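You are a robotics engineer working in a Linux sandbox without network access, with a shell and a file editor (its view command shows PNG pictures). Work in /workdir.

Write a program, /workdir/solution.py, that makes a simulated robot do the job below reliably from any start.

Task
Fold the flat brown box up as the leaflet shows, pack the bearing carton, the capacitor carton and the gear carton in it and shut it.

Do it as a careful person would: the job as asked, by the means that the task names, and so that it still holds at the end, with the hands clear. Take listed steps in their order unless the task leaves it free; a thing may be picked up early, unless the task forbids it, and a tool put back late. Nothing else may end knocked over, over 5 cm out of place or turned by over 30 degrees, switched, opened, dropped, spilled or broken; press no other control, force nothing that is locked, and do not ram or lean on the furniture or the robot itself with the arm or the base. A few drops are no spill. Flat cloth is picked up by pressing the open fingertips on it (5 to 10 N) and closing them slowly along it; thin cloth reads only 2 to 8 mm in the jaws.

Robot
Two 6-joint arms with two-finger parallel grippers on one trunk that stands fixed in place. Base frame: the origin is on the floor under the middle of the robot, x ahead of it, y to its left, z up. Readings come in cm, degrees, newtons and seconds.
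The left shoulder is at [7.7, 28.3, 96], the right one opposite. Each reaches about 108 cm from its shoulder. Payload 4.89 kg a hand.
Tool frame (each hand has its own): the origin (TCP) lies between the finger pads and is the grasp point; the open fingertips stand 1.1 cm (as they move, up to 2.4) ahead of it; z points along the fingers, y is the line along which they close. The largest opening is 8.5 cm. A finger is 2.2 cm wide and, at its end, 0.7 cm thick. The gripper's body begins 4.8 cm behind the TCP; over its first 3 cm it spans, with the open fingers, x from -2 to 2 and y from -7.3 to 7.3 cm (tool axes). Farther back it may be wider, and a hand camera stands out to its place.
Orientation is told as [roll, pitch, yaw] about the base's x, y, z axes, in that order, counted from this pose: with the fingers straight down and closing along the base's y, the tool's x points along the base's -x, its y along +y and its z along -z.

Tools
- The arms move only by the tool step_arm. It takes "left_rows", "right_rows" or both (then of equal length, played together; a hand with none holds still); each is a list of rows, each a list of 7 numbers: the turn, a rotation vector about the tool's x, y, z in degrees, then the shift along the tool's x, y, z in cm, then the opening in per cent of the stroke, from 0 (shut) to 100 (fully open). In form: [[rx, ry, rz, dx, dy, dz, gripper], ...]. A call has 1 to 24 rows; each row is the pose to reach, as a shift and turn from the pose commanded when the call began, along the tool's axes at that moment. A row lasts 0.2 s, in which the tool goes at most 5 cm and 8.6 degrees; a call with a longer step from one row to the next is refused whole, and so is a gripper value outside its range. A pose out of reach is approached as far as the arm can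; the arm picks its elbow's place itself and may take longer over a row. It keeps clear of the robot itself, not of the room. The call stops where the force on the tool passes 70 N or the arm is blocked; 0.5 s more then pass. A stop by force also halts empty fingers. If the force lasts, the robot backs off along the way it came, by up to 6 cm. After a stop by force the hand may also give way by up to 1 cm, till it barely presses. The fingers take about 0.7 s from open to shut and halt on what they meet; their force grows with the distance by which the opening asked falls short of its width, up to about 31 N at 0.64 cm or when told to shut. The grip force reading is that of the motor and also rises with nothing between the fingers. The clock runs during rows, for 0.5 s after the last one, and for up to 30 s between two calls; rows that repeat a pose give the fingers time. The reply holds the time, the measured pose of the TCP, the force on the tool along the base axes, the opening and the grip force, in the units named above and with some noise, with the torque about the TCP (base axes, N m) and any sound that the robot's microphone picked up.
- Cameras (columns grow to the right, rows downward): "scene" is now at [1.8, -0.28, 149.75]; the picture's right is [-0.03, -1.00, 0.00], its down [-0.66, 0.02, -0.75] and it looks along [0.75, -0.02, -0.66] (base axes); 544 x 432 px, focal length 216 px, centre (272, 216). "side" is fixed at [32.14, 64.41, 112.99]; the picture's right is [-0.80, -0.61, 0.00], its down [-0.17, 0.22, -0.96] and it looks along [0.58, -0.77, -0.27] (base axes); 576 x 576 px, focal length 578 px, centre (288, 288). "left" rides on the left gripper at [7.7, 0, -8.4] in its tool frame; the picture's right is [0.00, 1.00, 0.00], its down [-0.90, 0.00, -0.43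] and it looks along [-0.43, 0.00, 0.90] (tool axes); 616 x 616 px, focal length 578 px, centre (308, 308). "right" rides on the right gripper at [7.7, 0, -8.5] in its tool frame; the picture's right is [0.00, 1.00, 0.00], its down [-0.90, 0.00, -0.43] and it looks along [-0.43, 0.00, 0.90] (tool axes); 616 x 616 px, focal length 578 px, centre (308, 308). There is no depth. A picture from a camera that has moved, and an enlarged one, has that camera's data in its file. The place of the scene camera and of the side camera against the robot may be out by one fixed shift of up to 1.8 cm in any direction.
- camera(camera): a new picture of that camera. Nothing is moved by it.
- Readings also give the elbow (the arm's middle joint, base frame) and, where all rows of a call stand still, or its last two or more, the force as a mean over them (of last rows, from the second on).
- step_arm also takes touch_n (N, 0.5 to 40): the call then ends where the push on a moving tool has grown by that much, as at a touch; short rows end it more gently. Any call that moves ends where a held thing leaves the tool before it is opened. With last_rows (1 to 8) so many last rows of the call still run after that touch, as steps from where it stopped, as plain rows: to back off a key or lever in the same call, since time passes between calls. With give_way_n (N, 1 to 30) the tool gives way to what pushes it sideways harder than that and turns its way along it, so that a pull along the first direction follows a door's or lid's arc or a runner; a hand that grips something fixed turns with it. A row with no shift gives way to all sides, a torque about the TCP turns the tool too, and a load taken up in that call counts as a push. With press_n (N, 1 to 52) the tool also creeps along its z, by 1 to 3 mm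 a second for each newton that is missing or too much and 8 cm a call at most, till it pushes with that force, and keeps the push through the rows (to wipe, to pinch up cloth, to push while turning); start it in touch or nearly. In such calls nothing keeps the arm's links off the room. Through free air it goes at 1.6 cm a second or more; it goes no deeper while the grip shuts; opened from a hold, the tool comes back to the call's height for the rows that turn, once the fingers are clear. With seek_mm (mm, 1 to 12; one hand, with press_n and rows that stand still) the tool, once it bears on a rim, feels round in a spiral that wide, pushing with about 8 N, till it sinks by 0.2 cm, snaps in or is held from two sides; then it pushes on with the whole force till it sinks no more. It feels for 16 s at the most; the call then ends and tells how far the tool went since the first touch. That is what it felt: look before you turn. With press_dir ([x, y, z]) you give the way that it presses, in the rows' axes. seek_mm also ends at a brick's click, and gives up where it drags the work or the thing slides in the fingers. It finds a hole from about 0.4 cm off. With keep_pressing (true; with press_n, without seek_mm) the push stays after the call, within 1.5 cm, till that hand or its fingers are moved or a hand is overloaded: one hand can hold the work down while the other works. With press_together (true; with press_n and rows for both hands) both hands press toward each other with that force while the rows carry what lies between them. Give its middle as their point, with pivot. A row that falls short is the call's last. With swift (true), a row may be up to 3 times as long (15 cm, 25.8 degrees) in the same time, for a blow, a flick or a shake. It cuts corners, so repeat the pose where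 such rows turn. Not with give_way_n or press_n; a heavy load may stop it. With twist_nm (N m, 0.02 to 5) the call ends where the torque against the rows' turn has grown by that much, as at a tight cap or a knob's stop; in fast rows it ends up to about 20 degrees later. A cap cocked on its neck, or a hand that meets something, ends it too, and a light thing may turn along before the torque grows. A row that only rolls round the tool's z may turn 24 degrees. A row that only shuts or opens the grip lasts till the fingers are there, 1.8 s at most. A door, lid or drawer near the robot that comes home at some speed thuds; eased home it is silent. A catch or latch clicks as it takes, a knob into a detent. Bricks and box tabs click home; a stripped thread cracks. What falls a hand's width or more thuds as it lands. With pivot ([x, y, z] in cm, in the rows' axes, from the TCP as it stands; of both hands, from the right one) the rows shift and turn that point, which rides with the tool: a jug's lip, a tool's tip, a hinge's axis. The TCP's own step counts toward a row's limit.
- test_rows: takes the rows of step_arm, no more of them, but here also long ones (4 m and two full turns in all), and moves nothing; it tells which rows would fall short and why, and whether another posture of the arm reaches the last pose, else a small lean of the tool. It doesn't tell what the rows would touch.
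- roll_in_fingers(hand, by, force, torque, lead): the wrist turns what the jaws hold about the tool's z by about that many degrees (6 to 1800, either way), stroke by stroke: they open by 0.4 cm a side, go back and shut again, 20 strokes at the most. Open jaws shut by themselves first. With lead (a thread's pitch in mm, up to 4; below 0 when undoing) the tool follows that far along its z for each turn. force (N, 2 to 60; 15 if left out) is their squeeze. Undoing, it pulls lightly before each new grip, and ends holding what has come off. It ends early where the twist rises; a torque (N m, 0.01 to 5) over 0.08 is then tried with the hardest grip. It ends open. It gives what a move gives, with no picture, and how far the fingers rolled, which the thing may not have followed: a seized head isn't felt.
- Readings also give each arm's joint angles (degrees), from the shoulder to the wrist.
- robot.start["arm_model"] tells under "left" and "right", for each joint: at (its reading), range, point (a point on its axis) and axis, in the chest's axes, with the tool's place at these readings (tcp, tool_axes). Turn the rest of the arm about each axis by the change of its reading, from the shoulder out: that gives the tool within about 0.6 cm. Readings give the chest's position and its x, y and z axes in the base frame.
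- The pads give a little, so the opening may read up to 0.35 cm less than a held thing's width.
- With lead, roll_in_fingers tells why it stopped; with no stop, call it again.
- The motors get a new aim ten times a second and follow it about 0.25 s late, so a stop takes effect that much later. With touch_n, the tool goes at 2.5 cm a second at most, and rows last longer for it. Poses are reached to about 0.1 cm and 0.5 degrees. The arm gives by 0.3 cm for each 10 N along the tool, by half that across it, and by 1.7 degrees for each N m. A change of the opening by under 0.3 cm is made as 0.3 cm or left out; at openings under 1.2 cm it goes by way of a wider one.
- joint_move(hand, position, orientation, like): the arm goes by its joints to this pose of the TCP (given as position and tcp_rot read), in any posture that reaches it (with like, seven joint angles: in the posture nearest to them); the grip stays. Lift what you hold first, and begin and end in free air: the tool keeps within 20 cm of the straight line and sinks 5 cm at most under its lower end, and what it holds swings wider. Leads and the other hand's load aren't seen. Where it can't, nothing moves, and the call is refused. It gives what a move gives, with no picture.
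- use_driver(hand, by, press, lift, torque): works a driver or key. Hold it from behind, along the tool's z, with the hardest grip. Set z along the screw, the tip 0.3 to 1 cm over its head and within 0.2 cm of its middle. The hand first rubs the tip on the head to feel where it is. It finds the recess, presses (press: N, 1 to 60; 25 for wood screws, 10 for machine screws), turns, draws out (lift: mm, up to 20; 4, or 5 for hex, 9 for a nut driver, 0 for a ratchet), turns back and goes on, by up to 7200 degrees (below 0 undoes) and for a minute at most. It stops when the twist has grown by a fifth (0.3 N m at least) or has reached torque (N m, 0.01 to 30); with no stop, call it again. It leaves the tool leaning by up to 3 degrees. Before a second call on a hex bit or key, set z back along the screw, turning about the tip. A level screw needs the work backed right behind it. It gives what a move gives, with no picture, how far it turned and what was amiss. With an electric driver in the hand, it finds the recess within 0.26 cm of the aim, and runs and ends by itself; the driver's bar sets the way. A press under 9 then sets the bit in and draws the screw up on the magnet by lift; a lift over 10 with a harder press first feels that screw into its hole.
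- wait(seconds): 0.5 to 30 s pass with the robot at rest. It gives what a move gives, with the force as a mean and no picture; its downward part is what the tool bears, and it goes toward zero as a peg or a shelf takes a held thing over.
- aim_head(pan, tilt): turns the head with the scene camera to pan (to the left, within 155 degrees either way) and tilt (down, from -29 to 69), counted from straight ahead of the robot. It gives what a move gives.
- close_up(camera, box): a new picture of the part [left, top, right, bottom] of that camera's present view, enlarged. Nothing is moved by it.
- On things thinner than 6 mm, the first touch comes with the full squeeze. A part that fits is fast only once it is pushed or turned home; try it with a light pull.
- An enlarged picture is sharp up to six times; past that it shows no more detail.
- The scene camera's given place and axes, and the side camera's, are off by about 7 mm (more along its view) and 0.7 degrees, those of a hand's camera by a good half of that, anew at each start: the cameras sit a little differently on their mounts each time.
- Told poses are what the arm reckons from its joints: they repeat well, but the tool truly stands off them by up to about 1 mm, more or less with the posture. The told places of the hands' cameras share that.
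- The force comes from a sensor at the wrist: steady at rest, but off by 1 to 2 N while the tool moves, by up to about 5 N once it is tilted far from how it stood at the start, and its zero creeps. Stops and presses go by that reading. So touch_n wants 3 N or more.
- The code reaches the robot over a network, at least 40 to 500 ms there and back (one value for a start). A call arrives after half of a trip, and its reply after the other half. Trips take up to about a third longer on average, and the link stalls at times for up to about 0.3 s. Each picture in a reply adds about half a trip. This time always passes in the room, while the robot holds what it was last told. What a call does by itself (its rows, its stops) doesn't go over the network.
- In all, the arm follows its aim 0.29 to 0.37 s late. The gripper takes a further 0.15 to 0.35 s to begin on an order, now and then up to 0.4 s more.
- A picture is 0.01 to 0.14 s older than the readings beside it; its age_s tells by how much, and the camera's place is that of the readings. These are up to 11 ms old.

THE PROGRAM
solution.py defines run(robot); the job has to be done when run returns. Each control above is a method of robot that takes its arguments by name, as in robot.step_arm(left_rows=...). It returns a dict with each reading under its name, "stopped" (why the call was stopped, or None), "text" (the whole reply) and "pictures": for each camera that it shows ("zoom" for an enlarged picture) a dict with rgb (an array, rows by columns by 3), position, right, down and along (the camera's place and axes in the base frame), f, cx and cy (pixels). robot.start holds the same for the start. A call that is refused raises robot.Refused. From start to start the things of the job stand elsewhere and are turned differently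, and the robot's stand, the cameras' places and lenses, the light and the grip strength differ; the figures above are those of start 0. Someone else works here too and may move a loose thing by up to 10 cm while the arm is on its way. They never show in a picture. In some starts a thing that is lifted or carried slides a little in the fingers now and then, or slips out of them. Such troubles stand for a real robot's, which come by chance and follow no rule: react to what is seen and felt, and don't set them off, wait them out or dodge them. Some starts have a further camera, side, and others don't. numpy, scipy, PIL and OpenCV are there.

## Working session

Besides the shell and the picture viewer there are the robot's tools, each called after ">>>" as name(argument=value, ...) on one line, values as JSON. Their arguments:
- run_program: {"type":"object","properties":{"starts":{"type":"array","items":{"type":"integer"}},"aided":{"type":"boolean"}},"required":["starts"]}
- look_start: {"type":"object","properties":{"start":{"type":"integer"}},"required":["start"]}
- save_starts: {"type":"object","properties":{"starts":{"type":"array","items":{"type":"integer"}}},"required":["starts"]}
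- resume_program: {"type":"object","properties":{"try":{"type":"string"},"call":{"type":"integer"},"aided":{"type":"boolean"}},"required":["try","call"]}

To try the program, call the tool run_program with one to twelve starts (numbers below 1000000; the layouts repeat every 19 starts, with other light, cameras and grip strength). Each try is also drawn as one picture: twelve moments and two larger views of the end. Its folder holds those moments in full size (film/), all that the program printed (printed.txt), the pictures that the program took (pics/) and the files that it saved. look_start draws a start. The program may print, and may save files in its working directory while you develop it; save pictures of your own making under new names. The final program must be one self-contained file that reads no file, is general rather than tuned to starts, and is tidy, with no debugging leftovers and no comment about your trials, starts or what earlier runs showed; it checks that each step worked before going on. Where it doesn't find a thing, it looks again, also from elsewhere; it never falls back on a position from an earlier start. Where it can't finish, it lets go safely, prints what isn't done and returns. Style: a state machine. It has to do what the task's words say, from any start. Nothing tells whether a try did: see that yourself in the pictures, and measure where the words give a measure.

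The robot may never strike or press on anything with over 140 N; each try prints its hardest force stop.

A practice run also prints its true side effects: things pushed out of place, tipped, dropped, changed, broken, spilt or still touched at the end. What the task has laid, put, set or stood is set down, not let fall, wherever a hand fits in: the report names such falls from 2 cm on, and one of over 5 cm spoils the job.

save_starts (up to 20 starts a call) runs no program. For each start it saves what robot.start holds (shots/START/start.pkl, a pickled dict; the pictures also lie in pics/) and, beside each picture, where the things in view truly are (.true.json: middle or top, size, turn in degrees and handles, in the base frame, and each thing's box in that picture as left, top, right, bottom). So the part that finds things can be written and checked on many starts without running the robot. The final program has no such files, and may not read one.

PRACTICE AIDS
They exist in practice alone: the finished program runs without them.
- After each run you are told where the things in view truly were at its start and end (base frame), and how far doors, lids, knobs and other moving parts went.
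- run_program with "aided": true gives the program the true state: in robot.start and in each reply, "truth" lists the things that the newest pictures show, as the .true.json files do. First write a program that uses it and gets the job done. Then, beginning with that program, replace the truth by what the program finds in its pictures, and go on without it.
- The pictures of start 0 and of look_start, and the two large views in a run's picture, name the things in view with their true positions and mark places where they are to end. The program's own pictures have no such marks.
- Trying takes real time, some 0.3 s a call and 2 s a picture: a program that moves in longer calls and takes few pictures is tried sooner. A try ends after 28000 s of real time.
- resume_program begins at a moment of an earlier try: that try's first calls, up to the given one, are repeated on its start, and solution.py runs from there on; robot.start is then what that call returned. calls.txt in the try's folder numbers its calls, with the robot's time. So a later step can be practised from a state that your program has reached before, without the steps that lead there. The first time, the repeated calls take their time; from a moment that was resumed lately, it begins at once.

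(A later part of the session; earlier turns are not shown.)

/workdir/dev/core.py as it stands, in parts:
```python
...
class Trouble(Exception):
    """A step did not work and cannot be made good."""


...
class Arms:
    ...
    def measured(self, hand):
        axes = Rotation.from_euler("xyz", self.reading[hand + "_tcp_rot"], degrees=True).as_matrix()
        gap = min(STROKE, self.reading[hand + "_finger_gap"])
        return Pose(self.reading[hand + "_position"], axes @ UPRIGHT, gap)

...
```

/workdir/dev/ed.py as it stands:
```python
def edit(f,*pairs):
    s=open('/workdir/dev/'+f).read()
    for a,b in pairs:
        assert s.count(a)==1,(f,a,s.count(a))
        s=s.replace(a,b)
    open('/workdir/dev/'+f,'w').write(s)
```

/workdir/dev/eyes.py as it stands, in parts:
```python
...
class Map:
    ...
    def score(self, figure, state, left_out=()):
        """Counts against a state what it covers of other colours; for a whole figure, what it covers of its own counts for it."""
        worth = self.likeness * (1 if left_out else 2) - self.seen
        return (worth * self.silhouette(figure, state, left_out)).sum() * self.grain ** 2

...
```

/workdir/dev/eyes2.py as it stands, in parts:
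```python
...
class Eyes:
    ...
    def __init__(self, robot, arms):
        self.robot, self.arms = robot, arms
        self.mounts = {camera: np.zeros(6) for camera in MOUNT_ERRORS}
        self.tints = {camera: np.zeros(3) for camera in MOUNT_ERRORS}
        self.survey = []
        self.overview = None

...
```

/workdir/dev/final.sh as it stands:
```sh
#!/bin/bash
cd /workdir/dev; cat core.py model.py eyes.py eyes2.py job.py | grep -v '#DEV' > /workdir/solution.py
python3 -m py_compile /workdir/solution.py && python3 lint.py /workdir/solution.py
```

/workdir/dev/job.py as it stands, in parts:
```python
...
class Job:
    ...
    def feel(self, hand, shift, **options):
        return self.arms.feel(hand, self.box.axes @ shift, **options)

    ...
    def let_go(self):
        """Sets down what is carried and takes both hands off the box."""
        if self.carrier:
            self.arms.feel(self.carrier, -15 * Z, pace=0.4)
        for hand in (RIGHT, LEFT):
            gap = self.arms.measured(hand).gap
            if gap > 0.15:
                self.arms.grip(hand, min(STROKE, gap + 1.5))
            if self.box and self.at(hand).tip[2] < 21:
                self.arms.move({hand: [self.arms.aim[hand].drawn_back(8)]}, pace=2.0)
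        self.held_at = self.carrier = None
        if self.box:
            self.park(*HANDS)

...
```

```bash
cd /workdir/dev && python3 - <<'EOF'
from ed import edit
edit('core.py', ('"""A step did not work and cannot be made good."""', '"""A step did not work as it should."""'))
edit('eyes.py', ('''"""Counts against a state what it covers of other colours; for a whole figure, what it covers of its own counts for it."""''',
 '''"""Cells of other colours under the figure count against it. Those of its own count only for a whole figure."""'''))
edit('eyes2.py', ('''        self.survey = []
''', '''        self.survey, self.surveyed = [], None  # the pictures of the flat blank, and its state in them
'''))
edit('job.py', ('''        if self.carrier:
            self.arms.feel(self.carrier, -15 * Z, pace=0.4)
''', '''        if self.carrier and self.arms.measured(self.carrier).gap > self.arms.aim[self.carrier].gap + 0.5:
            self.arms.feel(self.carrier, -25 * Z, pace=0.4)
'''))
EOF
./final.sh; grep -n "Trouble" -B3 -A12 /workdir/runs/033_start1/log.txt | head -120; grep -n "other arm" -B5 -A3 /workdir/runs/033_*/log.txt | cut -c1-330
```

```text
undefined set()
unused defs set()
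unused globals set()
unused attrs set()
lines 1405 long [(313, 133), (328, 134), (329, 137), (466, 131), (770, 135), (1240, 134)]
75-== put_carton_in 648.1
76-   carry [np.float64(3.22)]
77-   NOTE 650.7 ['stopped in row 7 (left hand): the held thing left the tool; the commanded pose is now the measured one']
78:Trouble with putting the cartons in: the left arm was stopped (stopped in row 7 (left hand): the held thing left the tool; the commanded pose is now the measured one).
79-== recover 650.7
80-     look#26 [69.64 15.77 76.06] 0.1 err[ 0.04 -0.03  0.06] 0.14 q0.28 0.29 bw=36 lid=2  7.7s
81-== find_carton 665.1
82-     carton#27 bearing m0.91 q1.00 [95.66 12.1  76.12] 13 [4.4 4.4 2.4] true[95.9 12.3 76. ] 14 tilt 0
83-     carton#28 capacitor m0.95 q1.00 [95.65 -0.39 76.06] -16 [3.4 5.8 2.6] true[95.7 -0.4 76. ] -17 tilt 0
84-     carton#29 gear m0.89 q1.00 [93.07 -9.06 76.07] 20 [4.  5.2 2.2] true[93.1 -9.1 76. ] 19 tilt 0
85-== pick_carton 675.8
86-   plan left 0 13 9 3.9 -18
87-   plan left 1 -77 15 7.8 4
88-   plan right 0 13 39 -4.7 172
89-   NOTE 680.6 ['left hand out of reach, approached as far as the arm can: row 6 (row 6: joint 3 at its end (1 is at the shoulder); short by 2.3 cm and 2.0 degrees)']
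90-     carton#30 bearing m0.92 q1.00 [95.78 12.21 76.08] 14 [4.4 4.4 2.4] true[95.9 12.3 76. ] 14 tilt 0
--
93-== put_carton_in 692.8
94-   carry [np.float64(3.27)]
95-   NOTE 695.2 ['stopped in row 6 (left hand): the held thing left the tool; the commanded pose is now the measured one']
96:Trouble with putting the cartons in: the left arm was stopped (stopped in row 6 (left hand): the held thing left the tool; the commanded pose is now the measured one).
97-== recover 695.2
98-     look#31 [69.66 15.74 76.06] 0.1 err[ 0.06 -0.06  0.06] 0.12 q0.29 0.30 bw=36 lid=2  7.9s
99-== find_carton 710.0
100-     carton#32 bearing m0.93 q1.00 [95.31 11.95 76.13] 13 [4.4 4.4 2.4] true[95.5 12.1 76. ] 14 tilt 0
101-     carton#33 capacitor m0.95 q1.00 [95.67 -0.41 76.06] -16 [3.4 5.8 2.6] true[95.7 -0.4 76. ] -17 tilt 0
102-     carton#34 gear m0.89 q1.00 [93.07 -9.08 76.06] 19 [4.  5.2 2.2] true[93.1 -9.1 76. ] 19 tilt 0
103-== pick_carton 720.9
104-   plan left 0 13 9 3.7 -18
105-   plan left 1 -77 15 7.8 4
106-   plan right 0 13 36 -4.1 155
107-   NOTE 726.6 ['left hand out of reach, approached as far as the arm can: row 6 (row 6: joint 3 at its end (1 is at the shoulder); short by 2.3 cm and 2.0 degrees)']
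108-     carton#35 bearing m0.92 q1.00 [95.44 12.11 76.09] 13 [4.4 4.4 2.4] true[95.5 12.1 76. ] 14 tilt 0
/workdir/runs/033_start3/log.txt-132-     >  box[-0.02 -0.06  0.02] yaw 1.0 tilt 0 nS=89 fS=89 nFE=90 fFE=90 nBE=92 fBE=92 FW=90 WT=80 IW=99 BW=39 fW=90 unseen:LID,FLAP,nW bear[-4.93 -0.29  1.42] 1 t0 capa[ 0.17 -0.27  1.52] 1 t0 gear[ 5.18 -0.14  6.82] 0 t0
/workdir/runs/033_start3/log.txt-133-down t=800.8 | r tip[ 5.27 -0.22  0.82] e[ 0.13 -0.01  0.  ] F[ 0.7  -0.11  1.5 ] g5.21
/workdir/runs/033_start3/log.txt-134-     >  box[-0.02 -0.06  0.02] yaw 1.0 tilt 0 nS=89 fS=89 nFE=90 fFE=90 nBE=92 fBE=92 FW=90 WT=80 IW=99 BW=39 fW=90 unseen:LID,FLAP,nW bear[-4.93 -0.29  1.42] 1 t0 capa[ 0.17 -0.27  1.52] 1 t0 gear[ 5.18 -0.24  1.32] 0 t0
/workdir/runs/033_start3/log.txt-135-== check_carton 805.5
/workdir/runs/033_start3/log.txt-136-   NOTE 807.2 ['right hand out of reach, approached as far as the arm can: row 4 (row 4: joint 3 at its end (1 is at the shoulder); short by 2.8 cm and 0.0 degrees)']
/workdir/runs/033_start3/log.txt:137:   NOTE 809.8 ['left hand out of reach, approached as far as the arm can: row 8 (row 8: the arm would meet the other arm; short by 3.2 cm and 1.0 degrees)']
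/workdir/runs/033_start3/log.txt-138-     look#41 [69.42 15.68 76.08] 0.7 err[0.02 0.08 0.08] 0.10 q0.28 0.28   0.4s
/workdir/runs/033_start3/log.txt-139-     carton#42 bearing m0.89 q1.00 [64.56 15.35 76.34] 1 [4.4 4.4 2.4] true[64.5 15.3 76.3] 1 tilt 0
/workdir/runs/033_start3/log.txt-140-     carton#43 capacitor m0.93 q1.00 [69.58 15.39 76.34] 1 [3.4 5.8 2.6] true[69.6 15.4 76.3] 1 tilt 0
```

```bash
ls /workdir/runs/002_start0/pics /workdir/pics | head -60; ls /workdir/runs/033_start1/pics | wc -l
```

```text
/workdir/pics:

/workdir/runs/002_start0/pics:
000_left.json
000_left.png
000_right.json
000_right.png
000_scene.json
000_scene.png
000_side.json
000_side.png
001_zoom.json
001_zoom.png
002_zoom.json
002_zoom.png
003_zoom.json
003_zoom.png
004_zoom.json
004_zoom.png
005_zoom.json
005_zoom.png
006_zoom.json
006_zoom.png
216
```

```bash
cd /workdir && python3 dev/mont.py 3 500 runs/002_start0/pics/00[1-6]_zoom.png; cat dev/mont.py
```

```text
import sys,glob
from PIL import Image,ImageDraw
def mont(files,out='/workdir/m1.png',cols=3,size=None):
    ims=[Image.open(f).convert('RGB') for f in files]
    if size: ims=[i.resize((size,int(size*i.size[1]/i.size[0])),Image.LANCZOS) for i in ims]
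    w=max(i.size[0] for i in ims);h=max(i.size[1] for i in ims)
    rows=(len(ims)+cols-1)//cols
    W=Image.new('RGB',(w*min(cols,len(ims)),h*rows))
    for k,i in enumerate(ims):
        ImageDraw.Draw(i).text((3,3),files[k].split('/')[-1],fill=(255,255,0))
        W.paste(i,((k%cols)*w,(k//cols)*h))
    W.save(out)
if __name__=='__main__':
    a=sys.argv[1:]
    mont(a[2:],cols=int(a[0]),size=int(a[1]) or None)
```

View /workdir/m1.png

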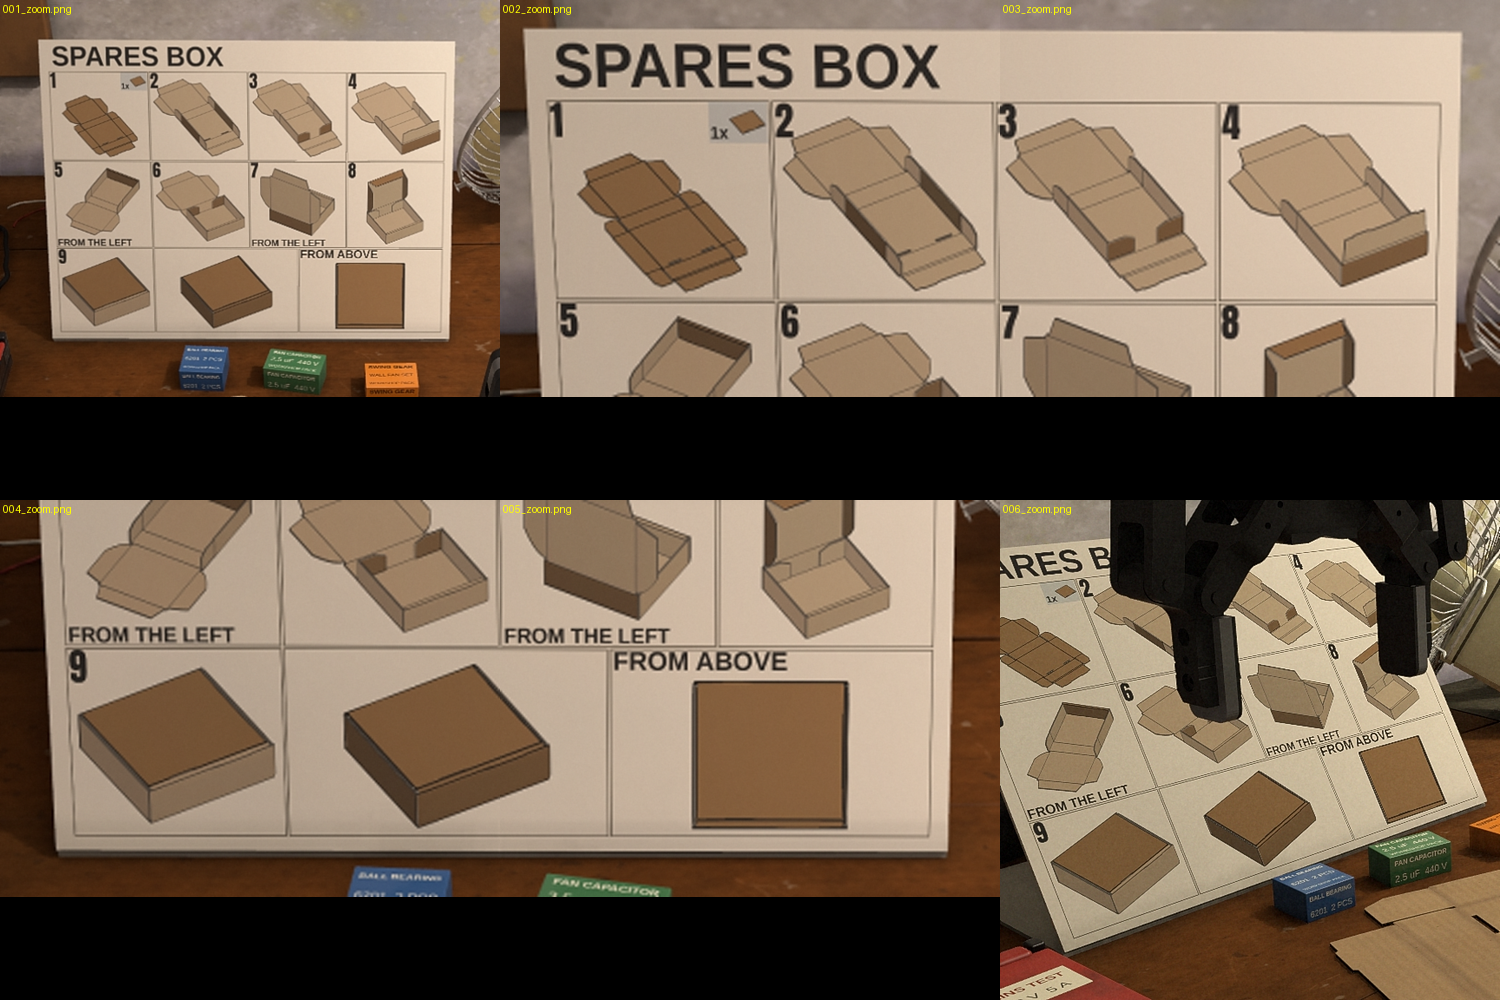

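>>> run_program(starts=[201,202,203,204,205,206,207,208,209,210])

```text
start 201: the program ran to its end; ended at 801 s after 313 calls; force stops 0; side effects: none; picture: runs/034_start201/film.png
truly, at the start (base frame, cm): flat brown box middle [67.5, 1.2, 76.1], turned -176.0 degrees; bearing carton middle [85.9, 11.2, 77.2], turned -115.0 degrees; flat brown box inside top [67.5, 1.0, 76.3], turned -176.0 degrees; capacitor carton middle [85.6, 1.7, 77.3], turned -85.0 degrees; gear carton middle [85.6, -6.7, 77.1], turned -89.0 degrees; flat brown box inner wall middle [66.3, 17.1, 76.1], turned to 0.0 degrees (shut 90.0, open 0.0); flat brown box wall top middle [66.5, 14.4, 76.1], turned to -0.0 degrees (shut 90.0, open 0.0); flat brown box right front ear middle [55.7, 11.0, 76.1], turned to -0.0 degrees (shut 90.0, open 0.0); flat brown box front wall middle [66.7, 11.7, 76.1], turned to -0.0 degrees (shut 90.0, open 0.0); flat brown box right lid wing middle [59.1, -20.5, 76.1], turned to 0.0 degrees (shut 90.0, open 0.0); flat brown box right back ear middle [57.3, -10.2, 76.1], turned to 0.0 degrees (shut 90.0, open 0.0); flat brown box left front ear middle [77.7, 12.7, 76.1], turned to -0.0 degrees (shut 90.0, open 0.0); flat brown box lid middle [69.1, -19.4, 76.1], turned to 0.0 degrees (shut 90.0, open 0.0); flat brown box right side middle [56.5, 0.3, 76.1], turned to 0.0 degrees (shut 90.0, open 0.0); test block lid middle [82.2, 35.0, 79.0], turned to -0.0 degrees (shut 0.0, open 100.0); flat brown box back wall middle [68.3, -9.4, 76.1], turned to -0.0 degrees (shut 90.0, open 0.0)
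truly, at the end (base frame, cm): flat brown box middle [59.4, 15.6, 76.1], turned -179.0 degrees; bearing carton middle [54.5, 15.4, 77.5], turned -89.0 degrees; flat brown box inside top [59.4, 15.5, 76.3], turned -179.0 degrees; capacitor carton middle [59.6, 15.5, 77.6], turned -89.0 degrees; gear carton middle [64.5, 15.5, 77.4], turned -89.0 degrees; flat brown box wall top middle [59.3, 23.5, 81.0], turned to 88.2 degrees (shut 90.0, open 0.0); flat brown box right front ear middle [53.5, 23.4, 78.6], turned to 89.6 degrees (shut 90.0, open 0.0); flat brown box front wall middle [59.3, 23.8, 78.6], turned to 89.4 degrees (shut 90.0, open 0.0); flat brown box inner wall middle [59.3, 23.1, 78.6], turned to 91.0 degrees (shut 90.0, open 0.0); flat brown box lid flap middle [59.3, 22.7, 78.6], turned to 85.6 degrees (shut 90.0, open 0.0); flat brown box left front ear middle [65.0, 23.5, 78.6], turned to 89.6 degrees (shut 90.0, open 0.0); flat brown box lid middle [59.4, 14.9, 80.7], turned to 94.1 degrees (shut 90.0, open 0.0); flat brown box right side middle [50.7, 15.5, 78.6], turned to 89.5 degrees (shut 90.0, open 0.0); flat brown box right lid wing middle [51.2, 15.1, 78.9], turned to 89.8 degrees (shut 90.0, open 0.0); test block lid middle [82.2, 35.0, 79.0], turned to -0.0 degrees (shut 0.0, open 100.0); flat brown box left lid wing middle [67.6, 15.3, 78.9], turned to 89.2 degrees (shut 90.0, open 0.0)
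truly, parts that move: flat brown box inner wall turns from 90 (shut) to 0 (open) degrees: 0 at the start, 0 to 123.4 on the way, 91 at the end; flat brown box wall top turns from 90 (shut) to 0 (open) degrees: -0 at the start, -0 to 88.9 on the way, 88.2 at the end; flat brown box right front ear turns from 90 (shut) to 0 (open) degrees: -0 at the start, -42.6 to 163.2 on the way, 89.6 at the end; flat brown box front wall turns from 90 (shut) to 0 (open) degrees: -0 at the start, -0 to 90.6 on the way, 89.4 at the end; flat brown box right lid wing turns from 90 (shut) to 0 (open) degrees: 0 at the start, 0 to 157.9 on the way, 89.8 at the end; flat brown box right back ear turns from 90 (shut) to 0 (open) degrees: 0 at the start, -42.6 to 164.3 on the way, 91.6 at the end; flat brown box left front ear turns from 90 (shut) to 0 (open) degrees: -0 at the start, -22.2 to 164.2 on the way, 89.6 at the end; flat brown box lid turns from 90 (shut) to 0 (open) degrees: 0 at the start, -0.3 to 94.1 on the way, 94.1 at the end
Trouble with picking the cartons: the bearing carton is not in the jaws.
The box is folded, packed and shut.

start 202: the program ran to its end; ended at 740 s after 298 calls; force stops 0; side effects: none; picture: runs/034_start202/film.png
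truly, at the start (base frame, cm): flat brown box middle [65.1, 1.9, 76.1], turned 179.0 degrees; bearing carton middle [89.5, 13.8, 77.2], turned -72.0 degrees; flat brown box inside top [65.1, 1.7, 76.3], turned 179.0 degrees; capacitor carton middle [89.0, 4.5, 77.3], turned -86.0 degrees; gear carton middle [88.0, -5.0, 77.1], turned -98.0 degrees; flat brown box right lid wing middle [54.6, -18.8, 76.1], turned to 0.0 degrees (shut 90.0, open 0.0); flat brown box lid middle [64.7, -18.7, 76.1], turned to 0.0 degrees (shut 90.0, open 0.0); flat brown box lid flap middle [64.5, -28.3, 76.1], turned to 0.0 degrees (shut 90.0, open 0.0); flat brown box right front ear middle [54.3, 12.9, 76.1], turned to -0.0 degrees (shut 90.0, open 0.0); flat brown box right back ear middle [53.9, -8.4, 76.1], turned to 0.0 degrees (shut 90.0, open 0.0); flat brown box inner wall middle [65.4, 17.9, 76.1], turned to 0.0 degrees (shut 90.0, open 0.0); flat brown box back wall middle [64.9, -8.7, 76.1], turned to -0.0 degrees (shut 90.0, open 0.0); flat brown box wall top middle [65.4, 15.2, 76.1], turned to -0.0 degrees (shut 90.0, open 0.0); flat brown box left lid wing middle [74.7, -19.2, 76.1], turned to 0.0 degrees (shut 90.0, open 0.0); flat brown box front wall middle [65.3, 12.5, 76.1], turned to -0.0 degrees (shut 90.0, open 0.0); flat brown box right side middle [54.0, 2.1, 76.1], turned to -0.0 degrees (shut 90.0, open 0.0)
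truly, at the end (base frame, cm): flat brown box middle [64.8, 15.7, 76.1], turned -180.0 degrees; bearing carton middle [60.0, 15.6, 77.5], turned -90.0 degrees; flat brown box inside top [64.8, 15.5, 76.3], turned -180.0 degrees; capacitor carton middle [64.9, 15.4, 77.6], turned -90.0 degrees; gear carton middle [70.0, 15.6, 77.4], turned -90.0 degrees; flat brown box wall top middle [64.7, 23.5, 81.0], turned to 89.1 degrees (shut 90.0, open 0.0); flat brown box right front ear middle [59.0, 23.5, 78.6], turned to 89.6 degrees (shut 90.0, open 0.0); flat brown box front wall middle [64.7, 23.8, 78.6], turned to 89.4 degrees (shut 90.0, open 0.0); flat brown box inner wall middle [64.7, 23.1, 78.6], turned to 90.1 degrees (shut 90.0, open 0.0); flat brown box lid flap middle [64.7, 22.7, 78.4], turned to 85.1 degrees (shut 90.0, open 0.0); flat brown box left front ear middle [70.5, 23.5, 78.6], turned to 89.6 degrees (shut 90.0, open 0.0); flat brown box lid middle [64.8, 15.0, 80.7], turned to 94.6 degrees (shut 90.0, open 0.0); flat brown box right side middle [56.1, 15.6, 78.6], turned to 89.6 degrees (shut 90.0, open 0.0); flat brown box right lid wing middle [56.6, 15.1, 78.8], turned to 90.0 degrees (shut 90.0, open 0.0); test block lid middle [87.3, 40.0, 79.0], turned to -0.0 degrees (shut 0.0, open 100.0); flat brown box left lid wing middle [73.0, 15.2, 78.8], turned to 89.9 degrees (shut 90.0, open 0.0)
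truly, parts that move: flat brown box right lid wing turns from 90 (shut) to 0 (open) degrees: 0 at the start, 0 to 162.1 on the way, 90 at the end; flat brown box lid turns from 90 (shut) to 0 (open) degrees: 0 at the start, -0.4 to 94.6 on the way, 94.6 at the end; flat brown box lid flap turns from 90 (shut) to 0 (open) degrees: 0 at the start, 0 to 111.4 on the way, 85.1 at the end; flat brown box right front ear turns from 90 (shut) to 0 (open) degrees: -0 at the start, -27.9 to 163.8 on the way, 89.6 at the end; flat brown box right back ear turns from 90 (shut) to 0 (open) degrees: 0 at the start, -27.9 to 165 on the way, 89.5 at the end; flat brown box inner wall turns from 90 (shut) to 0 (open) degrees: 0 at the start, 0 to 111.2 on the way, 90.1 at the end; flat brown box back wall turns from 90 (shut) to 0 (open) degrees: -0 at the start, -1.5 to 90.6 on the way, 87.5 at the end; flat brown box wall top turns from 90 (shut) to 0 (open) degrees: -0 at the start, -0 to 89.4 on the way, 89.1 at the end
The box is folded, packed and shut.

start 203: the program ran to its end; ended at 831 s after 299 calls; force stops 0; side effects: none; picture: runs/034_start203/film.png
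truly, at the start (base frame, cm): flat brown box middle [79.7, -8.3, 76.1], turned -171.0 degrees; bearing carton middle [99.4, 7.5, 77.2], turned -110.0 degrees; flat brown box inside top [79.8, -8.4, 76.3], turned -171.0 degrees; capacitor carton middle [98.3, -4.8, 77.3], turned -82.0 degrees; gear carton middle [100.5, -16.6, 77.1], turned -101.0 degrees; flat brown box inner wall middle [77.2, 7.6, 76.1], turned to 0.0 degrees (shut 90.0, open 0.0); flat brown box wall top middle [77.6, 4.9, 76.1], turned to -0.0 degrees (shut 90.0, open 0.0); flat brown box right lid wing middle [73.1, -30.5, 76.1], turned to 0.0 degrees (shut 90.0, open 0.0); flat brown box right front ear middle [67.1, 0.6, 76.1], turned to -0.0 degrees (shut 90.0, open 0.0); flat brown box front wall middle [78.1, 2.2, 76.1], turned to -0.0 degrees (shut 90.0, open 0.0); flat brown box right back ear middle [70.5, -20.4, 76.1], turned to 0.0 degrees (shut 90.0, open 0.0); flat brown box lid flap middle [84.5, -38.1, 76.1], turned to 0.0 degrees (shut 90.0, open 0.0); flat brown box lid middle [83.0, -28.6, 76.1], turned to 0.0 degrees (shut 90.0, open 0.0); test block lid middle [97.3, 30.0, 79.0], turned to -0.0 degrees (shut 0.0, open 100.0); flat brown box left front ear middle [88.9, 4.1, 76.1], turned to -0.0 degrees (shut 90.0, open 0.0); quick-connect test block middle [98.0, 30.0, 78.1], turned -90.0 degrees
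truly, at the end (base frame, cm): flat brown box middle [72.8, 15.5, 76.1], turned -179.0 degrees; bearing carton middle [68.1, 15.2, 77.5], turned -88.0 degrees; flat brown box inside top [72.8, 15.3, 76.3], turned -179.0 degrees; capacitor carton middle [72.9, 15.1, 77.6], turned -89.0 degrees; gear carton middle [77.9, 15.5, 77.4], turned -89.0 degrees; flat brown box wall top middle [72.7, 23.3, 81.0], turned to 86.0 degrees (shut 90.0, open 0.0); flat brown box right front ear middle [66.9, 23.2, 78.6], turned to 89.6 degrees (shut 90.0, open 0.0); flat brown box front wall middle [72.7, 23.6, 78.6], turned to 89.4 degrees (shut 90.0, open 0.0); flat brown box inner wall middle [72.7, 22.9, 78.6], turned to 93.1 degrees (shut 90.0, open 0.0); flat brown box lid flap middle [72.7, 22.5, 78.3], turned to 84.8 degrees (shut 90.0, open 0.0); flat brown box left front ear middle [78.4, 23.4, 78.6], turned to 89.6 degrees (shut 90.0, open 0.0); flat brown box lid middle [72.9, 14.8, 80.6], turned to 94.9 degrees (shut 90.0, open 0.0); flat brown box right side middle [64.2, 15.3, 78.6], turned to 89.6 degrees (shut 90.0, open 0.0); flat brown box right lid wing middle [64.6, 14.8, 78.8], turned to 89.7 degrees (shut 90.0, open 0.0); flat brown box left side middle [81.5, 15.7, 78.6], turned to 89.6 degrees (shut 90.0, open 0.0); flat brown box left lid wing middle [81.0, 15.2, 78.8], turned to 91.6 degrees (shut 90.0, open 0.0)
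truly, parts that move: flat brown box inner wall turns from 90 (shut) to 0 (open) degrees: 0 at the start, 0 to 118.5 on the way, 93.1 at the end; flat brown box wall top turns from 90 (shut) to 0 (open) degrees: -0 at the start, -0 to 86.8 on the way, 86 at the end; flat brown box right lid wing turns from 90 (shut) to 0 (open) degrees: 0 at the start, 0 to 161 on the way, 89.7 at the end; flat brown box right front ear turns from 90 (shut) to 0 (open) degrees: -0 at the start, -29.9 to 165.5 on the way, 89.6 at the end; flat brown box front wall turns from 90 (shut) to 0 (open) degrees: -0 at the start, -0 to 90.7 on the way, 89.4 at the end; flat brown box right back ear turns from 90 (shut) to 0 (open) degrees: 0 at the start, -29.8 to 164.9 on the way, 89.6 at the end; flat brown box lid flap turns from 90 (shut) to 0 (open) degrees: 0 at the start, 0 to 110.9 on the way, 84.8 at the end; flat brown box lid turns from 90 (shut) to 0 (open) degrees: 0 at the start, -0.3 to 94.9 on the way, 94.9 at the end
The box is folded, packed and shut.

start 204: the program ran to its end; ended at 819 s after 300 calls; force stops 0; side effects: none; picture: runs/034_start204/film.png
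truly, at the start (base frame, cm): flat brown box middle [70.5, 6.3, 76.1], turned -174.0 degrees; bearing carton middle [94.8, 11.5, 77.2], turned -76.0 degrees; flat brown box inside top [70.5, 6.1, 76.3], turned -174.0 degrees; capacitor carton middle [95.2, 4.2, 77.3], turned -87.0 degrees; gear carton middle [92.3, -8.9, 77.1], turned -107.0 degrees; flat brown box lid flap middle [73.5, -23.8, 76.1], turned to 0.0 degrees (shut 90.0, open 0.0); flat brown box right lid wing middle [62.6, -15.6, 76.1], turned to 0.0 degrees (shut 90.0, open 0.0); flat brown box lid middle [72.6, -14.3, 76.1], turned to 0.0 degrees (shut 90.0, open 0.0); flat brown box inner wall middle [68.9, 22.2, 76.1], turned to 0.0 degrees (shut 90.0, open 0.0); flat brown box wall top middle [69.2, 19.5, 76.1], turned to -0.0 degrees (shut 90.0, open 0.0); flat brown box left lid wing middle [82.6, -13.6, 76.1], turned to 0.0 degrees (shut 90.0, open 0.0); flat brown box front wall middle [69.4, 16.8, 76.1], turned to -0.0 degrees (shut 90.0, open 0.0); flat brown box right back ear middle [60.6, -5.3, 76.1], turned to 0.0 degrees (shut 90.0, open 0.0); flat brown box back wall middle [71.5, -4.3, 76.1], turned to -0.0 degrees (shut 90.0, open 0.0); flat brown box right front ear middle [58.4, 15.9, 76.1], turned to -0.0 degrees (shut 90.0, open 0.0); test block lid middle [92.3, 35.0, 79.0], turned to -0.0 degrees (shut 0.0, open 100.0)
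truly, at the end (base frame, cm): flat brown box middle [69.5, 16.0, 76.1], turned -179.0 degrees; bearing carton middle [64.7, 15.8, 77.5], turned 1.0 degrees; flat brown box inside top [69.5, 15.8, 76.3], turned -179.0 degrees; capacitor carton middle [69.6, 15.9, 77.6], turned -89.0 degrees; gear carton middle [74.8, 16.0, 77.4], turned -89.0 degrees; flat brown box wall top middle [69.4, 23.8, 81.0], turned to 83.8 degrees (shut 90.0, open 0.0); flat brown box right front ear middle [63.6, 23.7, 78.6], turned to 89.6 degrees (shut 90.0, open 0.0); flat brown box front wall middle [69.4, 24.1, 78.6], turned to 89.4 degrees (shut 90.0, open 0.0); flat brown box inner wall middle [69.4, 23.4, 78.7], turned to 95.3 degrees (shut 90.0, open 0.0); flat brown box lid flap middle [69.4, 23.0, 78.3], turned to 84.8 degrees (shut 90.0, open 0.0); flat brown box left front ear middle [75.1, 23.9, 78.6], turned to 89.6 degrees (shut 90.0, open 0.0); flat brown box lid middle [69.5, 15.2, 80.6], turned to 94.9 degrees (shut 90.0, open 0.0); flat brown box right side middle [60.8, 15.8, 78.6], turned to 89.6 degrees (shut 90.0, open 0.0); flat brown box right lid wing middle [61.3, 15.4, 78.8], turned to 89.6 degrees (shut 90.0, open 0.0); test block lid middle [92.3, 35.0, 79.0], turned to -0.0 degrees (shut 0.0, open 100.0); flat brown box left side middle [78.1, 16.1, 78.6], turned to 89.6 degrees (shut 90.0, open 0.0)
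truly, parts that move: flat brown box lid flap turns from 90 (shut) to 0 (open) degrees: 0 at the start, 0 to 111.8 on the way, 84.8 at the end; flat brown box right lid wing turns from 90 (shut) to 0 (open) degrees: 0 at the start, 0 to 160.1 on the way, 89.6 at the end; flat brown box lid turns from 90 (shut) to 0 (open) degrees: 0 at the start, -0.4 to 94.9 on the way, 94.9 at the end; flat brown box inner wall turns from 90 (shut) to 0 (open) degrees: 0 at the start, 0 to 123.3 on the way, 95.3 at the end; flat brown box wall top turns from 90 (shut) to 0 (open) degrees: -0 at the start, -0 to 84.6 on the way, 83.8 at the end; flat brown box left lid wing turns from 90 (shut) to 0 (open) degrees: 0 at the start, 0 to 158.6 on the way, 90.8 at the end; flat brown box front wall turns from 90 (shut) to 0 (open) degrees: -0 at the start, -0 to 90.6 on the way, 89.4 at the end; flat brown box right back ear turns from 90 (shut) to 0 (open) degrees: 0 at the start, -26.6 to 165.4 on the way, 89.7 at the end
The box is folded, packed and shut.

start 205: the program ran to its end; ended at 743 s after 298 calls; force stops 0; side effects: none; picture: runs/034_start205/film.png
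truly, at the start (base frame, cm): flat brown box middle [76.6, 14.7, 76.1], turned 175.0 degrees; bearing carton middle [97.2, 15.8, 77.2], turned -76.0 degrees; flat brown box inside top [76.6, 14.6, 76.3], turned 175.0 degrees; capacitor carton middle [97.7, 5.0, 77.3], turned -100.0 degrees; gear carton middle [97.0, -8.2, 77.1], turned -103.0 degrees; flat brown box right front ear middle [66.6, 26.5, 76.1], turned to -0.0 degrees (shut 90.0, open 0.0); flat brown box inner wall middle [78.1, 30.7, 76.1], turned to 0.0 degrees (shut 90.0, open 0.0); flat brown box wall top middle [77.8, 28.0, 76.1], turned to -0.0 degrees (shut 90.0, open 0.0); flat brown box front wall middle [77.6, 25.3, 76.1], turned to -0.0 degrees (shut 90.0, open 0.0); flat brown box right lid wing middle [64.6, -5.2, 76.1], turned to 0.0 degrees (shut 90.0, open 0.0); flat brown box lid flap middle [73.7, -15.3, 76.1], turned to 0.0 degrees (shut 90.0, open 0.0); flat brown box right side middle [65.6, 15.8, 76.1], turned to 0.0 degrees (shut 90.0, open 0.0); flat brown box lid middle [74.6, -5.8, 76.1], turned to 0.0 degrees (shut 90.0, open 0.0); flat brown box right back ear middle [64.6, 5.3, 76.1], turned to 0.0 degrees (shut 90.0, open 0.0); flat brown box left front ear middle [88.6, 24.4, 76.1], turned to -0.0 degrees (shut 90.0, open 0.0); test block lid middle [97.3, 40.0, 79.0], turned to -0.0 degrees (shut 0.0, open 100.0)
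truly, at the end (base frame, cm): flat brown box middle [72.6, 15.7, 76.1], turned -180.0 degrees; bearing carton middle [67.8, 15.3, 77.5], turned -89.0 degrees; flat brown box inside top [72.6, 15.5, 76.3], turned -180.0 degrees; capacitor carton middle [72.8, 15.5, 77.6], turned -90.0 degrees; gear carton middle [77.8, 15.5, 77.4], turned -90.0 degrees; flat brown box wall top middle [72.5, 23.5, 81.0], turned to 84.7 degrees (shut 90.0, open 0.0); flat brown box right front ear middle [66.8, 23.5, 78.6], turned to 89.6 degrees (shut 90.0, open 0.0); flat brown box front wall middle [72.5, 23.9, 78.6], turned to 89.4 degrees (shut 90.0, open 0.0); flat brown box inner wall middle [72.5, 23.2, 78.6], turned to 94.4 degrees (shut 90.0, open 0.0); flat brown box lid flap middle [72.5, 22.7, 78.8], turned to 86.5 degrees (shut 90.0, open 0.0); flat brown box left front ear middle [78.3, 23.6, 78.6], turned to 89.6 degrees (shut 90.0, open 0.0); flat brown box lid middle [72.6, 15.0, 80.9], turned to 93.2 degrees (shut 90.0, open 0.0); flat brown box right lid wing middle [64.4, 15.2, 79.0], turned to 89.6 degrees (shut 90.0, open 0.0); flat brown box right side middle [63.9, 15.6, 78.6], turned to 89.3 degrees (shut 90.0, open 0.0); flat brown box left lid wing middle [80.8, 15.3, 79.0], turned to 89.5 degrees (shut 90.0, open 0.0); flat brown box left side middle [81.2, 15.7, 78.6], turned to 89.3 degrees (shut 90.0, open 0.0)
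truly, parts that move: flat brown box right front ear turns from 90 (shut) to 0 (open) degrees: -0 at the start, -28.1 to 165.6 on the way, 89.6 at the end; flat brown box inner wall turns from 90 (shut) to 0 (open) degrees: 0 at the start, 0 to 123 on the way, 94.4 at the end; flat brown box wall top turns from 90 (shut) to 0 (open) degrees: -0 at the start, -0 to 85.7 on the way, 84.7 at the end; flat brown box front wall turns from 90 (shut) to 0 (open) degrees: -0 at the start, -0 to 90.6 on the way, 89.4 at the end; flat brown box right lid wing turns from 90 (shut) to 0 (open) degrees: 0 at the start, 0 to 159.8 on the way, 89.6 at the end; flat brown box lid flap turns from 90 (shut) to 0 (open) degrees: 0 at the start, 0 to 108.6 on the way, 86.5 at the end; flat brown box right side turns from 90 (shut) to 0 (open) degrees: 0 at the start, 0 to 146.7 on the way, 89.3 at the end; flat brown box lid turns from 90 (shut) to 0 (open) degrees: 0 at the start, -0.4 to 93.2 on the way, 93.2 at the end
The box is folded, packed and shut.

start 206: the program ran to its end; ended at 851 s after 298 calls; force stops 0; side effects: none; picture: runs/034_start206/film.png
truly, at the start (base frame, cm): flat brown box middle [71.5, 12.0, 76.1], turned -164.0 degrees; bearing carton middle [94.5, 17.0, 77.2], turned -91.0 degrees; flat brown box inside top [71.5, 11.8, 76.3], turned -164.0 degrees; capacitor carton middle [92.7, 9.7, 77.3], turned -95.0 degrees; gear carton middle [95.0, -7.2, 77.1], turned -84.0 degrees; flat brown box inner wall middle [67.0, 27.4, 76.1], turned to 0.0 degrees (shut 90.0, open 0.0); flat brown box wall top middle [67.8, 24.8, 76.1], turned to -0.0 degrees (shut 90.0, open 0.0); flat brown box right front ear middle [57.9,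 19.2, 76.1], turned to -0.0 degrees (shut 90.0, open 0.0); flat brown box front wall middle [68.5, 22.2, 76.1], turned to -0.0 degrees (shut 90.0, open 0.0); flat brown box right lid wing middle [67.7, -10.9, 76.1], turned to 0.0 degrees (shut 90.0, open 0.0); flat brown box right back ear middle [63.8, -1.2, 76.1], turned to 0.0 degrees (shut 90.0, open 0.0); flat brown box left front ear middle [79.1, 25.4, 76.1], turned to -0.0 degrees (shut 90.0, open 0.0); flat brown box right side middle [60.9, 8.9, 76.1], turned to 0.0 degrees (shut 90.0, open 0.0); flat brown box lid middle [77.3, -7.8, 76.1], turned to 0.0 degrees (shut 90.0, open 0.0); flat brown box back wall middle [74.5, 1.8, 76.1], turned to -0.0 degrees (shut 90.0, open 0.0); flat brown box lid flap middle [79.9, -17.0, 76.1], turned to 0.0 degrees (shut 90.0, open 0.0)
truly, at the end (base frame, cm): flat brown box middle [69.5, 15.8, 76.1], turned -180.0 degrees; bearing carton middle [64.7, 15.8, 77.5], turned -90.0 degrees; flat brown box inside top [69.5, 15.6, 76.3], turned -180.0 degrees; capacitor carton middle [69.8, 15.7, 77.6], turned -90.0 degrees; gear carton middle [74.6, 15.6, 77.4], turned -90.0 degrees; flat brown box wall top middle [69.5, 23.6, 81.0], turned to 85.3 degrees (shut 90.0, open 0.0); flat brown box right front ear middle [63.7, 23.6, 78.6], turned to 89.6 degrees (shut 90.0, open 0.0); flat brown box front wall middle [69.5, 24.0, 78.6], turned to 89.4 degrees (shut 90.0, open 0.0); flat brown box inner wall middle [69.5, 23.2, 78.6], turned to 93.8 degrees (shut 90.0, open 0.0); flat brown box lid flap middle [69.5, 22.8, 78.6], turned to 85.8 degrees (shut 90.0, open 0.0); flat brown box left front ear middle [75.2, 23.7, 78.6], turned to 89.6 degrees (shut 90.0, open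 0.0); flat brown box lid middle [69.5, 15.1, 80.8], turned to 93.9 degrees (shut 90.0, open 0.0); flat brown box right side middle [60.8, 15.7, 78.6], turned to 89.4 degrees (shut 90.0, open 0.0); flat brown box right lid wing middle [61.3, 15.3, 78.9], turned to 89.5 degrees (shut 90.0, open 0.0); test block lid middle [92.3, 40.0, 79.0], turned to -0.0 degrees (shut 0.0, open 100.0); flat brown box left lid wing middle [77.7, 15.4, 78.9], turned to 89.5 degrees (shut 90.0, open 0.0)
truly, parts that move: flat brown box inner wall turns from 90 (shut) to 0 (open) degrees: 0 at the start, 0 to 123.7 on the way, 93.8 at the end; flat brown box wall top turns from 90 (shut) to 0 (open) degrees: -0 at the start, -0 to 86 on the way, 85.3 at the end; flat brown box right front ear turns from 90 (shut) to 0 (open) degrees: -0 at the start, -32.1 to 164.8 on the way, 89.6 at the end; flat brown box front wall turns from 90 (shut) to 0 (open) degrees: -0 at the start, -0 to 90.6 on the way, 89.4 at the end; flat brown box right lid wing turns from 90 (shut) to 0 (open) degrees: 0 at the start, 0 to 156.3 on the way, 89.5 at the end; flat brown box right back ear turns from 90 (shut) to 0 (open) degrees: 0 at the start, -32 to 165.7 on the way, 89.6 at the end; flat brown box left front ear turns from 90 (shut) to 0 (open) degrees: -0 at the start, -22.9 to 164.5 on the way, 89.6 at the end; flat brown box right side turns from 90 (shut) to 0 (open) degrees: 0 at the start, 0 to 147.6 on the way, 89.4 at the end
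The box is folded, packed and shut.

start 207: the program ran to its end; ended at 777 s after 298 calls; force stops 0; side effects: none; picture: runs/034_start207/film.png
truly, at the start (base frame, cm): flat brown box middle [78.0, 9.3, 76.1], turned -178.0 degrees; bearing carton middle [100.4, 14.9, 77.2], turned -76.0 degrees; flat brown box inside top [78.0, 9.2, 76.3], turned -178.0 degrees; capacitor carton middle [97.8, 7.2, 77.3], turned -109.0 degrees; gear carton middle [100.7, -3.8, 77.1], turned -71.0 degrees; flat brown box right lid wing middle [68.6, -11.9, 76.1], turned to 0.0 degrees (shut 90.0, open 0.0); flat brown box inner wall middle [77.5, 25.3, 76.1], turned to 0.0 degrees (shut 90.0, open 0.0); flat brown box right back ear middle [67.3, -1.5, 76.1], turned to 0.0 degrees (shut 90.0, open 0.0); flat brown box right front ear middle [66.7, 19.7, 76.1], turned to -0.0 degrees (shut 90.0, open 0.0); flat brown box wall top middle [77.6, 22.6, 76.1], turned to -0.0 degrees (shut 90.0, open 0.0); flat brown box front wall middle [77.7, 19.9, 76.1], turned to -0.0 degrees (shut 90.0, open 0.0); flat brown box lid flap middle [79.0, -20.9, 76.1], turned to 0.0 degrees (shut 90.0, open 0.0); flat brown box lid middle [78.7, -11.3, 76.1], turned to 0.0 degrees (shut 90.0, open 0.0); test block lid middle [97.3, 40.0, 79.0], turned to -0.0 degrees (shut 0.0, open 100.0); flat brown box back wall middle [78.4, -1.2, 76.1], turned to -0.0 degrees (shut 90.0, open 0.0); flat brown box right side middle [67.0, 9.0, 76.1], turned to 0.0 degrees (shut 90.0, open 0.0)
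truly, at the end (base frame, cm): flat brown box middle [72.6, 15.9, 76.1], turned -179.0 degrees; bearing carton middle [67.9, 15.6, 77.5], turned -89.0 degrees; flat brown box inside top [72.6, 15.7, 76.3], turned -179.0 degrees; capacitor carton middle [73.0, 15.8, 77.6], turned -89.0 degrees; gear carton middle [77.8, 15.7, 77.4], turned -90.0 degrees; flat brown box wall top middle [72.5, 23.8, 81.0], turned to 85.4 degrees (shut 90.0, open 0.0); flat brown box right front ear middle [66.8, 23.7, 78.6], turned to 89.6 degrees (shut 90.0, open 0.0); flat brown box front wall middle [72.5, 24.1, 78.6], turned to 89.4 degrees (shut 90.0, open 0.0); flat brown box inner wall middle [72.5, 23.4, 78.6], turned to 93.8 degrees (shut 90.0, open 0.0); flat brown box lid flap middle [72.5, 22.9, 78.6], turned to 85.8 degrees (shut 90.0, open 0.0); flat brown box left front ear middle [78.3, 23.8, 78.6], turned to 89.6 degrees (shut 90.0, open 0.0); flat brown box lid middle [72.6, 15.2, 80.8], turned to 93.9 degrees (shut 90.0, open 0.0); flat brown box right side middle [63.9, 15.8, 78.6], turned to 89.4 degrees (shut 90.0, open 0.0); flat brown box right lid wing middle [64.4, 15.4, 78.9], turned to 89.0 degrees (shut 90.0, open 0.0); flat brown box left lid wing middle [80.8, 15.6, 78.9], turned to 90.7 degrees (shut 90.0, open 0.0); flat brown box left side middle [81.3, 16.0, 78.6], turned to 89.4 degrees (shut 90.0, open 0.0)
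truly, parts that move: flat brown box right lid wing turns from 90 (shut) to 0 (open) degrees: 0 at the start, 0 to 160.6 on the way, 89 at the end; flat brown box inner wall turns from 90 (shut) to 0 (open) degrees: 0 at the start, 0 to 121.1 on the way, 93.8 at the end; flat brown box right back ear turns from 90 (shut) to 0 (open) degrees: 0 at the start, -28.1 to 165.8 on the way, 92.3 at the end; flat brown box right front ear turns from 90 (shut) to 0 (open) degrees: -0 at the start, -28.1 to 165 on the way, 89.6 at the end; flat brown box wall top turns from 90 (shut) to 0 (open) degrees: -0 at the start, -0 to 85.9 on the way, 85.4 at the end; flat brown box front wall turns from 90 (shut) to 0 (open) degrees: -0 at the start, -0 to 90.6 on the way, 89.4 at the end; flat brown box lid flap turns from 90 (shut) to 0 (open) degrees: 0 at the start, 0 to 111.4 on the way, 85.8 at the end; flat brown box lid turns from 90 (shut) to 0 (open) degrees: 0 at the start, -0.3 to 93.9 on the way, 93.9 at the end
The box is folded, packed and shut.

start 208: the program ran to its end; ended at 752 s after 298 calls; force stops 0; side effects: none; picture: runs/034_start208/film.png
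truly, at the start (base frame, cm): flat brown box middle [68.5, -8.1, 76.1], turned -174.0 degrees; bearing carton middle [84.8, 6.1, 77.2], turned -98.0 degrees; flat brown box inside top [68.5, -8.3, 76.3], turned -174.0 degrees; capacitor carton middle [86.0, -7.2, 77.3], turned -88.0 degrees; gear carton middle [85.3, -15.0, 77.1], turned -90.0 degrees; flat brown box inner wall middle [66.8, 7.8, 76.1], turned to 0.0 degrees (shut 90.0, open 0.0); flat brown box wall top middle [67.1, 5.2, 76.1], turned to -0.0 degrees (shut 90.0, open 0.0); test block lid middle [82.3, 30.0, 79.0], turned to -0.0 degrees (shut 0.0, open 100.0); flat brown box front wall middle [67.4, 2.4, 76.1], turned to -0.0 degrees (shut 90.0, open 0.0); flat brown box right lid wing middle [60.8, -30.0, 76.1], turned to 0.0 degrees (shut 90.0, open 0.0); flat brown box lid middle [70.8, -28.6, 76.1], turned to 0.0 degrees (shut 90.0, open 0.0); flat brown box left front ear middle [78.3, 3.8, 76.1], turned to -0.0 degrees (shut 90.0, open 0.0); quick-connect test block middle [83.0, 30.0, 78.1], turned -90.0 degrees; flat brown box right back ear middle [58.7, -19.8, 76.1], turned to 0.0 degrees (shut 90.0, open 0.0); flat brown box back wall middle [69.7, -18.6, 76.1], turned to -0.0 degrees (shut 90.0, open 0.0); flat brown box lid flap middle [71.8, -38.1, 76.1], turned to 0.0 degrees (shut 90.0, open 0.0)
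truly, at the end (base frame, cm): flat brown box middle [59.5, 15.9, 76.1], turned -179.0 degrees; bearing carton middle [54.8, 15.7, 77.5], turned -89.0 degrees; flat brown box inside top [59.5, 15.7, 76.3], turned -179.0 degrees; capacitor carton middle [59.7, 15.7, 77.6], turned -89.0 degrees; gear carton middle [64.6, 15.9, 77.4], turned -89.0 degrees; flat brown box wall top middle [59.4, 23.7, 81.0], turned to 84.9 degrees (shut 90.0, open 0.0); flat brown box right front ear middle [53.6, 23.6, 78.6], turned to 89.6 degrees (shut 90.0, open 0.0); flat brown box front wall middle [59.4, 24.1, 78.6], turned to 89.4 degrees (shut 90.0, open 0.0); flat brown box inner wall middle [59.4, 23.4, 78.6], turned to 94.2 degrees (shut 90.0, open 0.0); flat brown box lid flap middle [59.4, 22.9, 78.6], turned to 85.7 degrees (shut 90.0, open 0.0); flat brown box left front ear middle [65.1, 23.8, 78.6], turned to 89.6 degrees (shut 90.0, open 0.0); flat brown box lid middle [59.6, 15.2, 80.7], turned to 94.0 degrees (shut 90.0, open 0.0); flat brown box right side middle [50.9, 15.7, 78.6], turned to 89.5 degrees (shut 90.0, open 0.0); flat brown box right lid wing middle [51.3, 15.3, 78.9], turned to 89.8 degrees (shut 90.0, open 0.0); new white capacitor middle [78.1, 53.7, 76.9], turned -70.0 degrees; flat brown box left lid wing middle [67.7, 15.6, 78.9], turned to 90.7 degrees (shut 90.0, open 0.0)
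truly, parts that move: flat brown box inner wall turns from 90 (shut) to 0 (open) degrees: 0 at the start, 0 to 120.8 on the way, 94.2 at the end; flat brown box wall top turns from 90 (shut) to 0 (open) degrees: -0 at the start, -0 to 85.6 on the way, 84.9 at the end; test block lid turns from 0 (shut) to 100 (open) degrees: -0 at the start, -0 to -0 on the way, -0 at the end; flat brown box front wall turns from 90 (shut) to 0 (open) degrees: -0 at the start, -0 to 90.8 on the way, 89.4 at the end; flat brown box right lid wing turns from 90 (shut) to 0 (open) degrees: 0 at the start, 0 to 160 on the way, 89.8 at the end; flat brown box lid turns from 90 (shut) to 0 (open) degrees: 0 at the start, -0.3 to 94 on the way, 94 at the end; flat brown box left front ear turns from 90 (shut) to 0 (open) degrees: -0 at the start, -23.4 to 164.2 on the way, 89.6 at the end; flat brown box right back ear turns from 90 (shut) to 0 (open) degrees: 0 at the start, -27.9 to 166 on the way, 89.6 at the end
The box is folded, packed and shut.

start 209: the program ran to its end; ended at 783 s after 318 calls; force stops 0; side effects: none; picture: runs/034_start209/film.png
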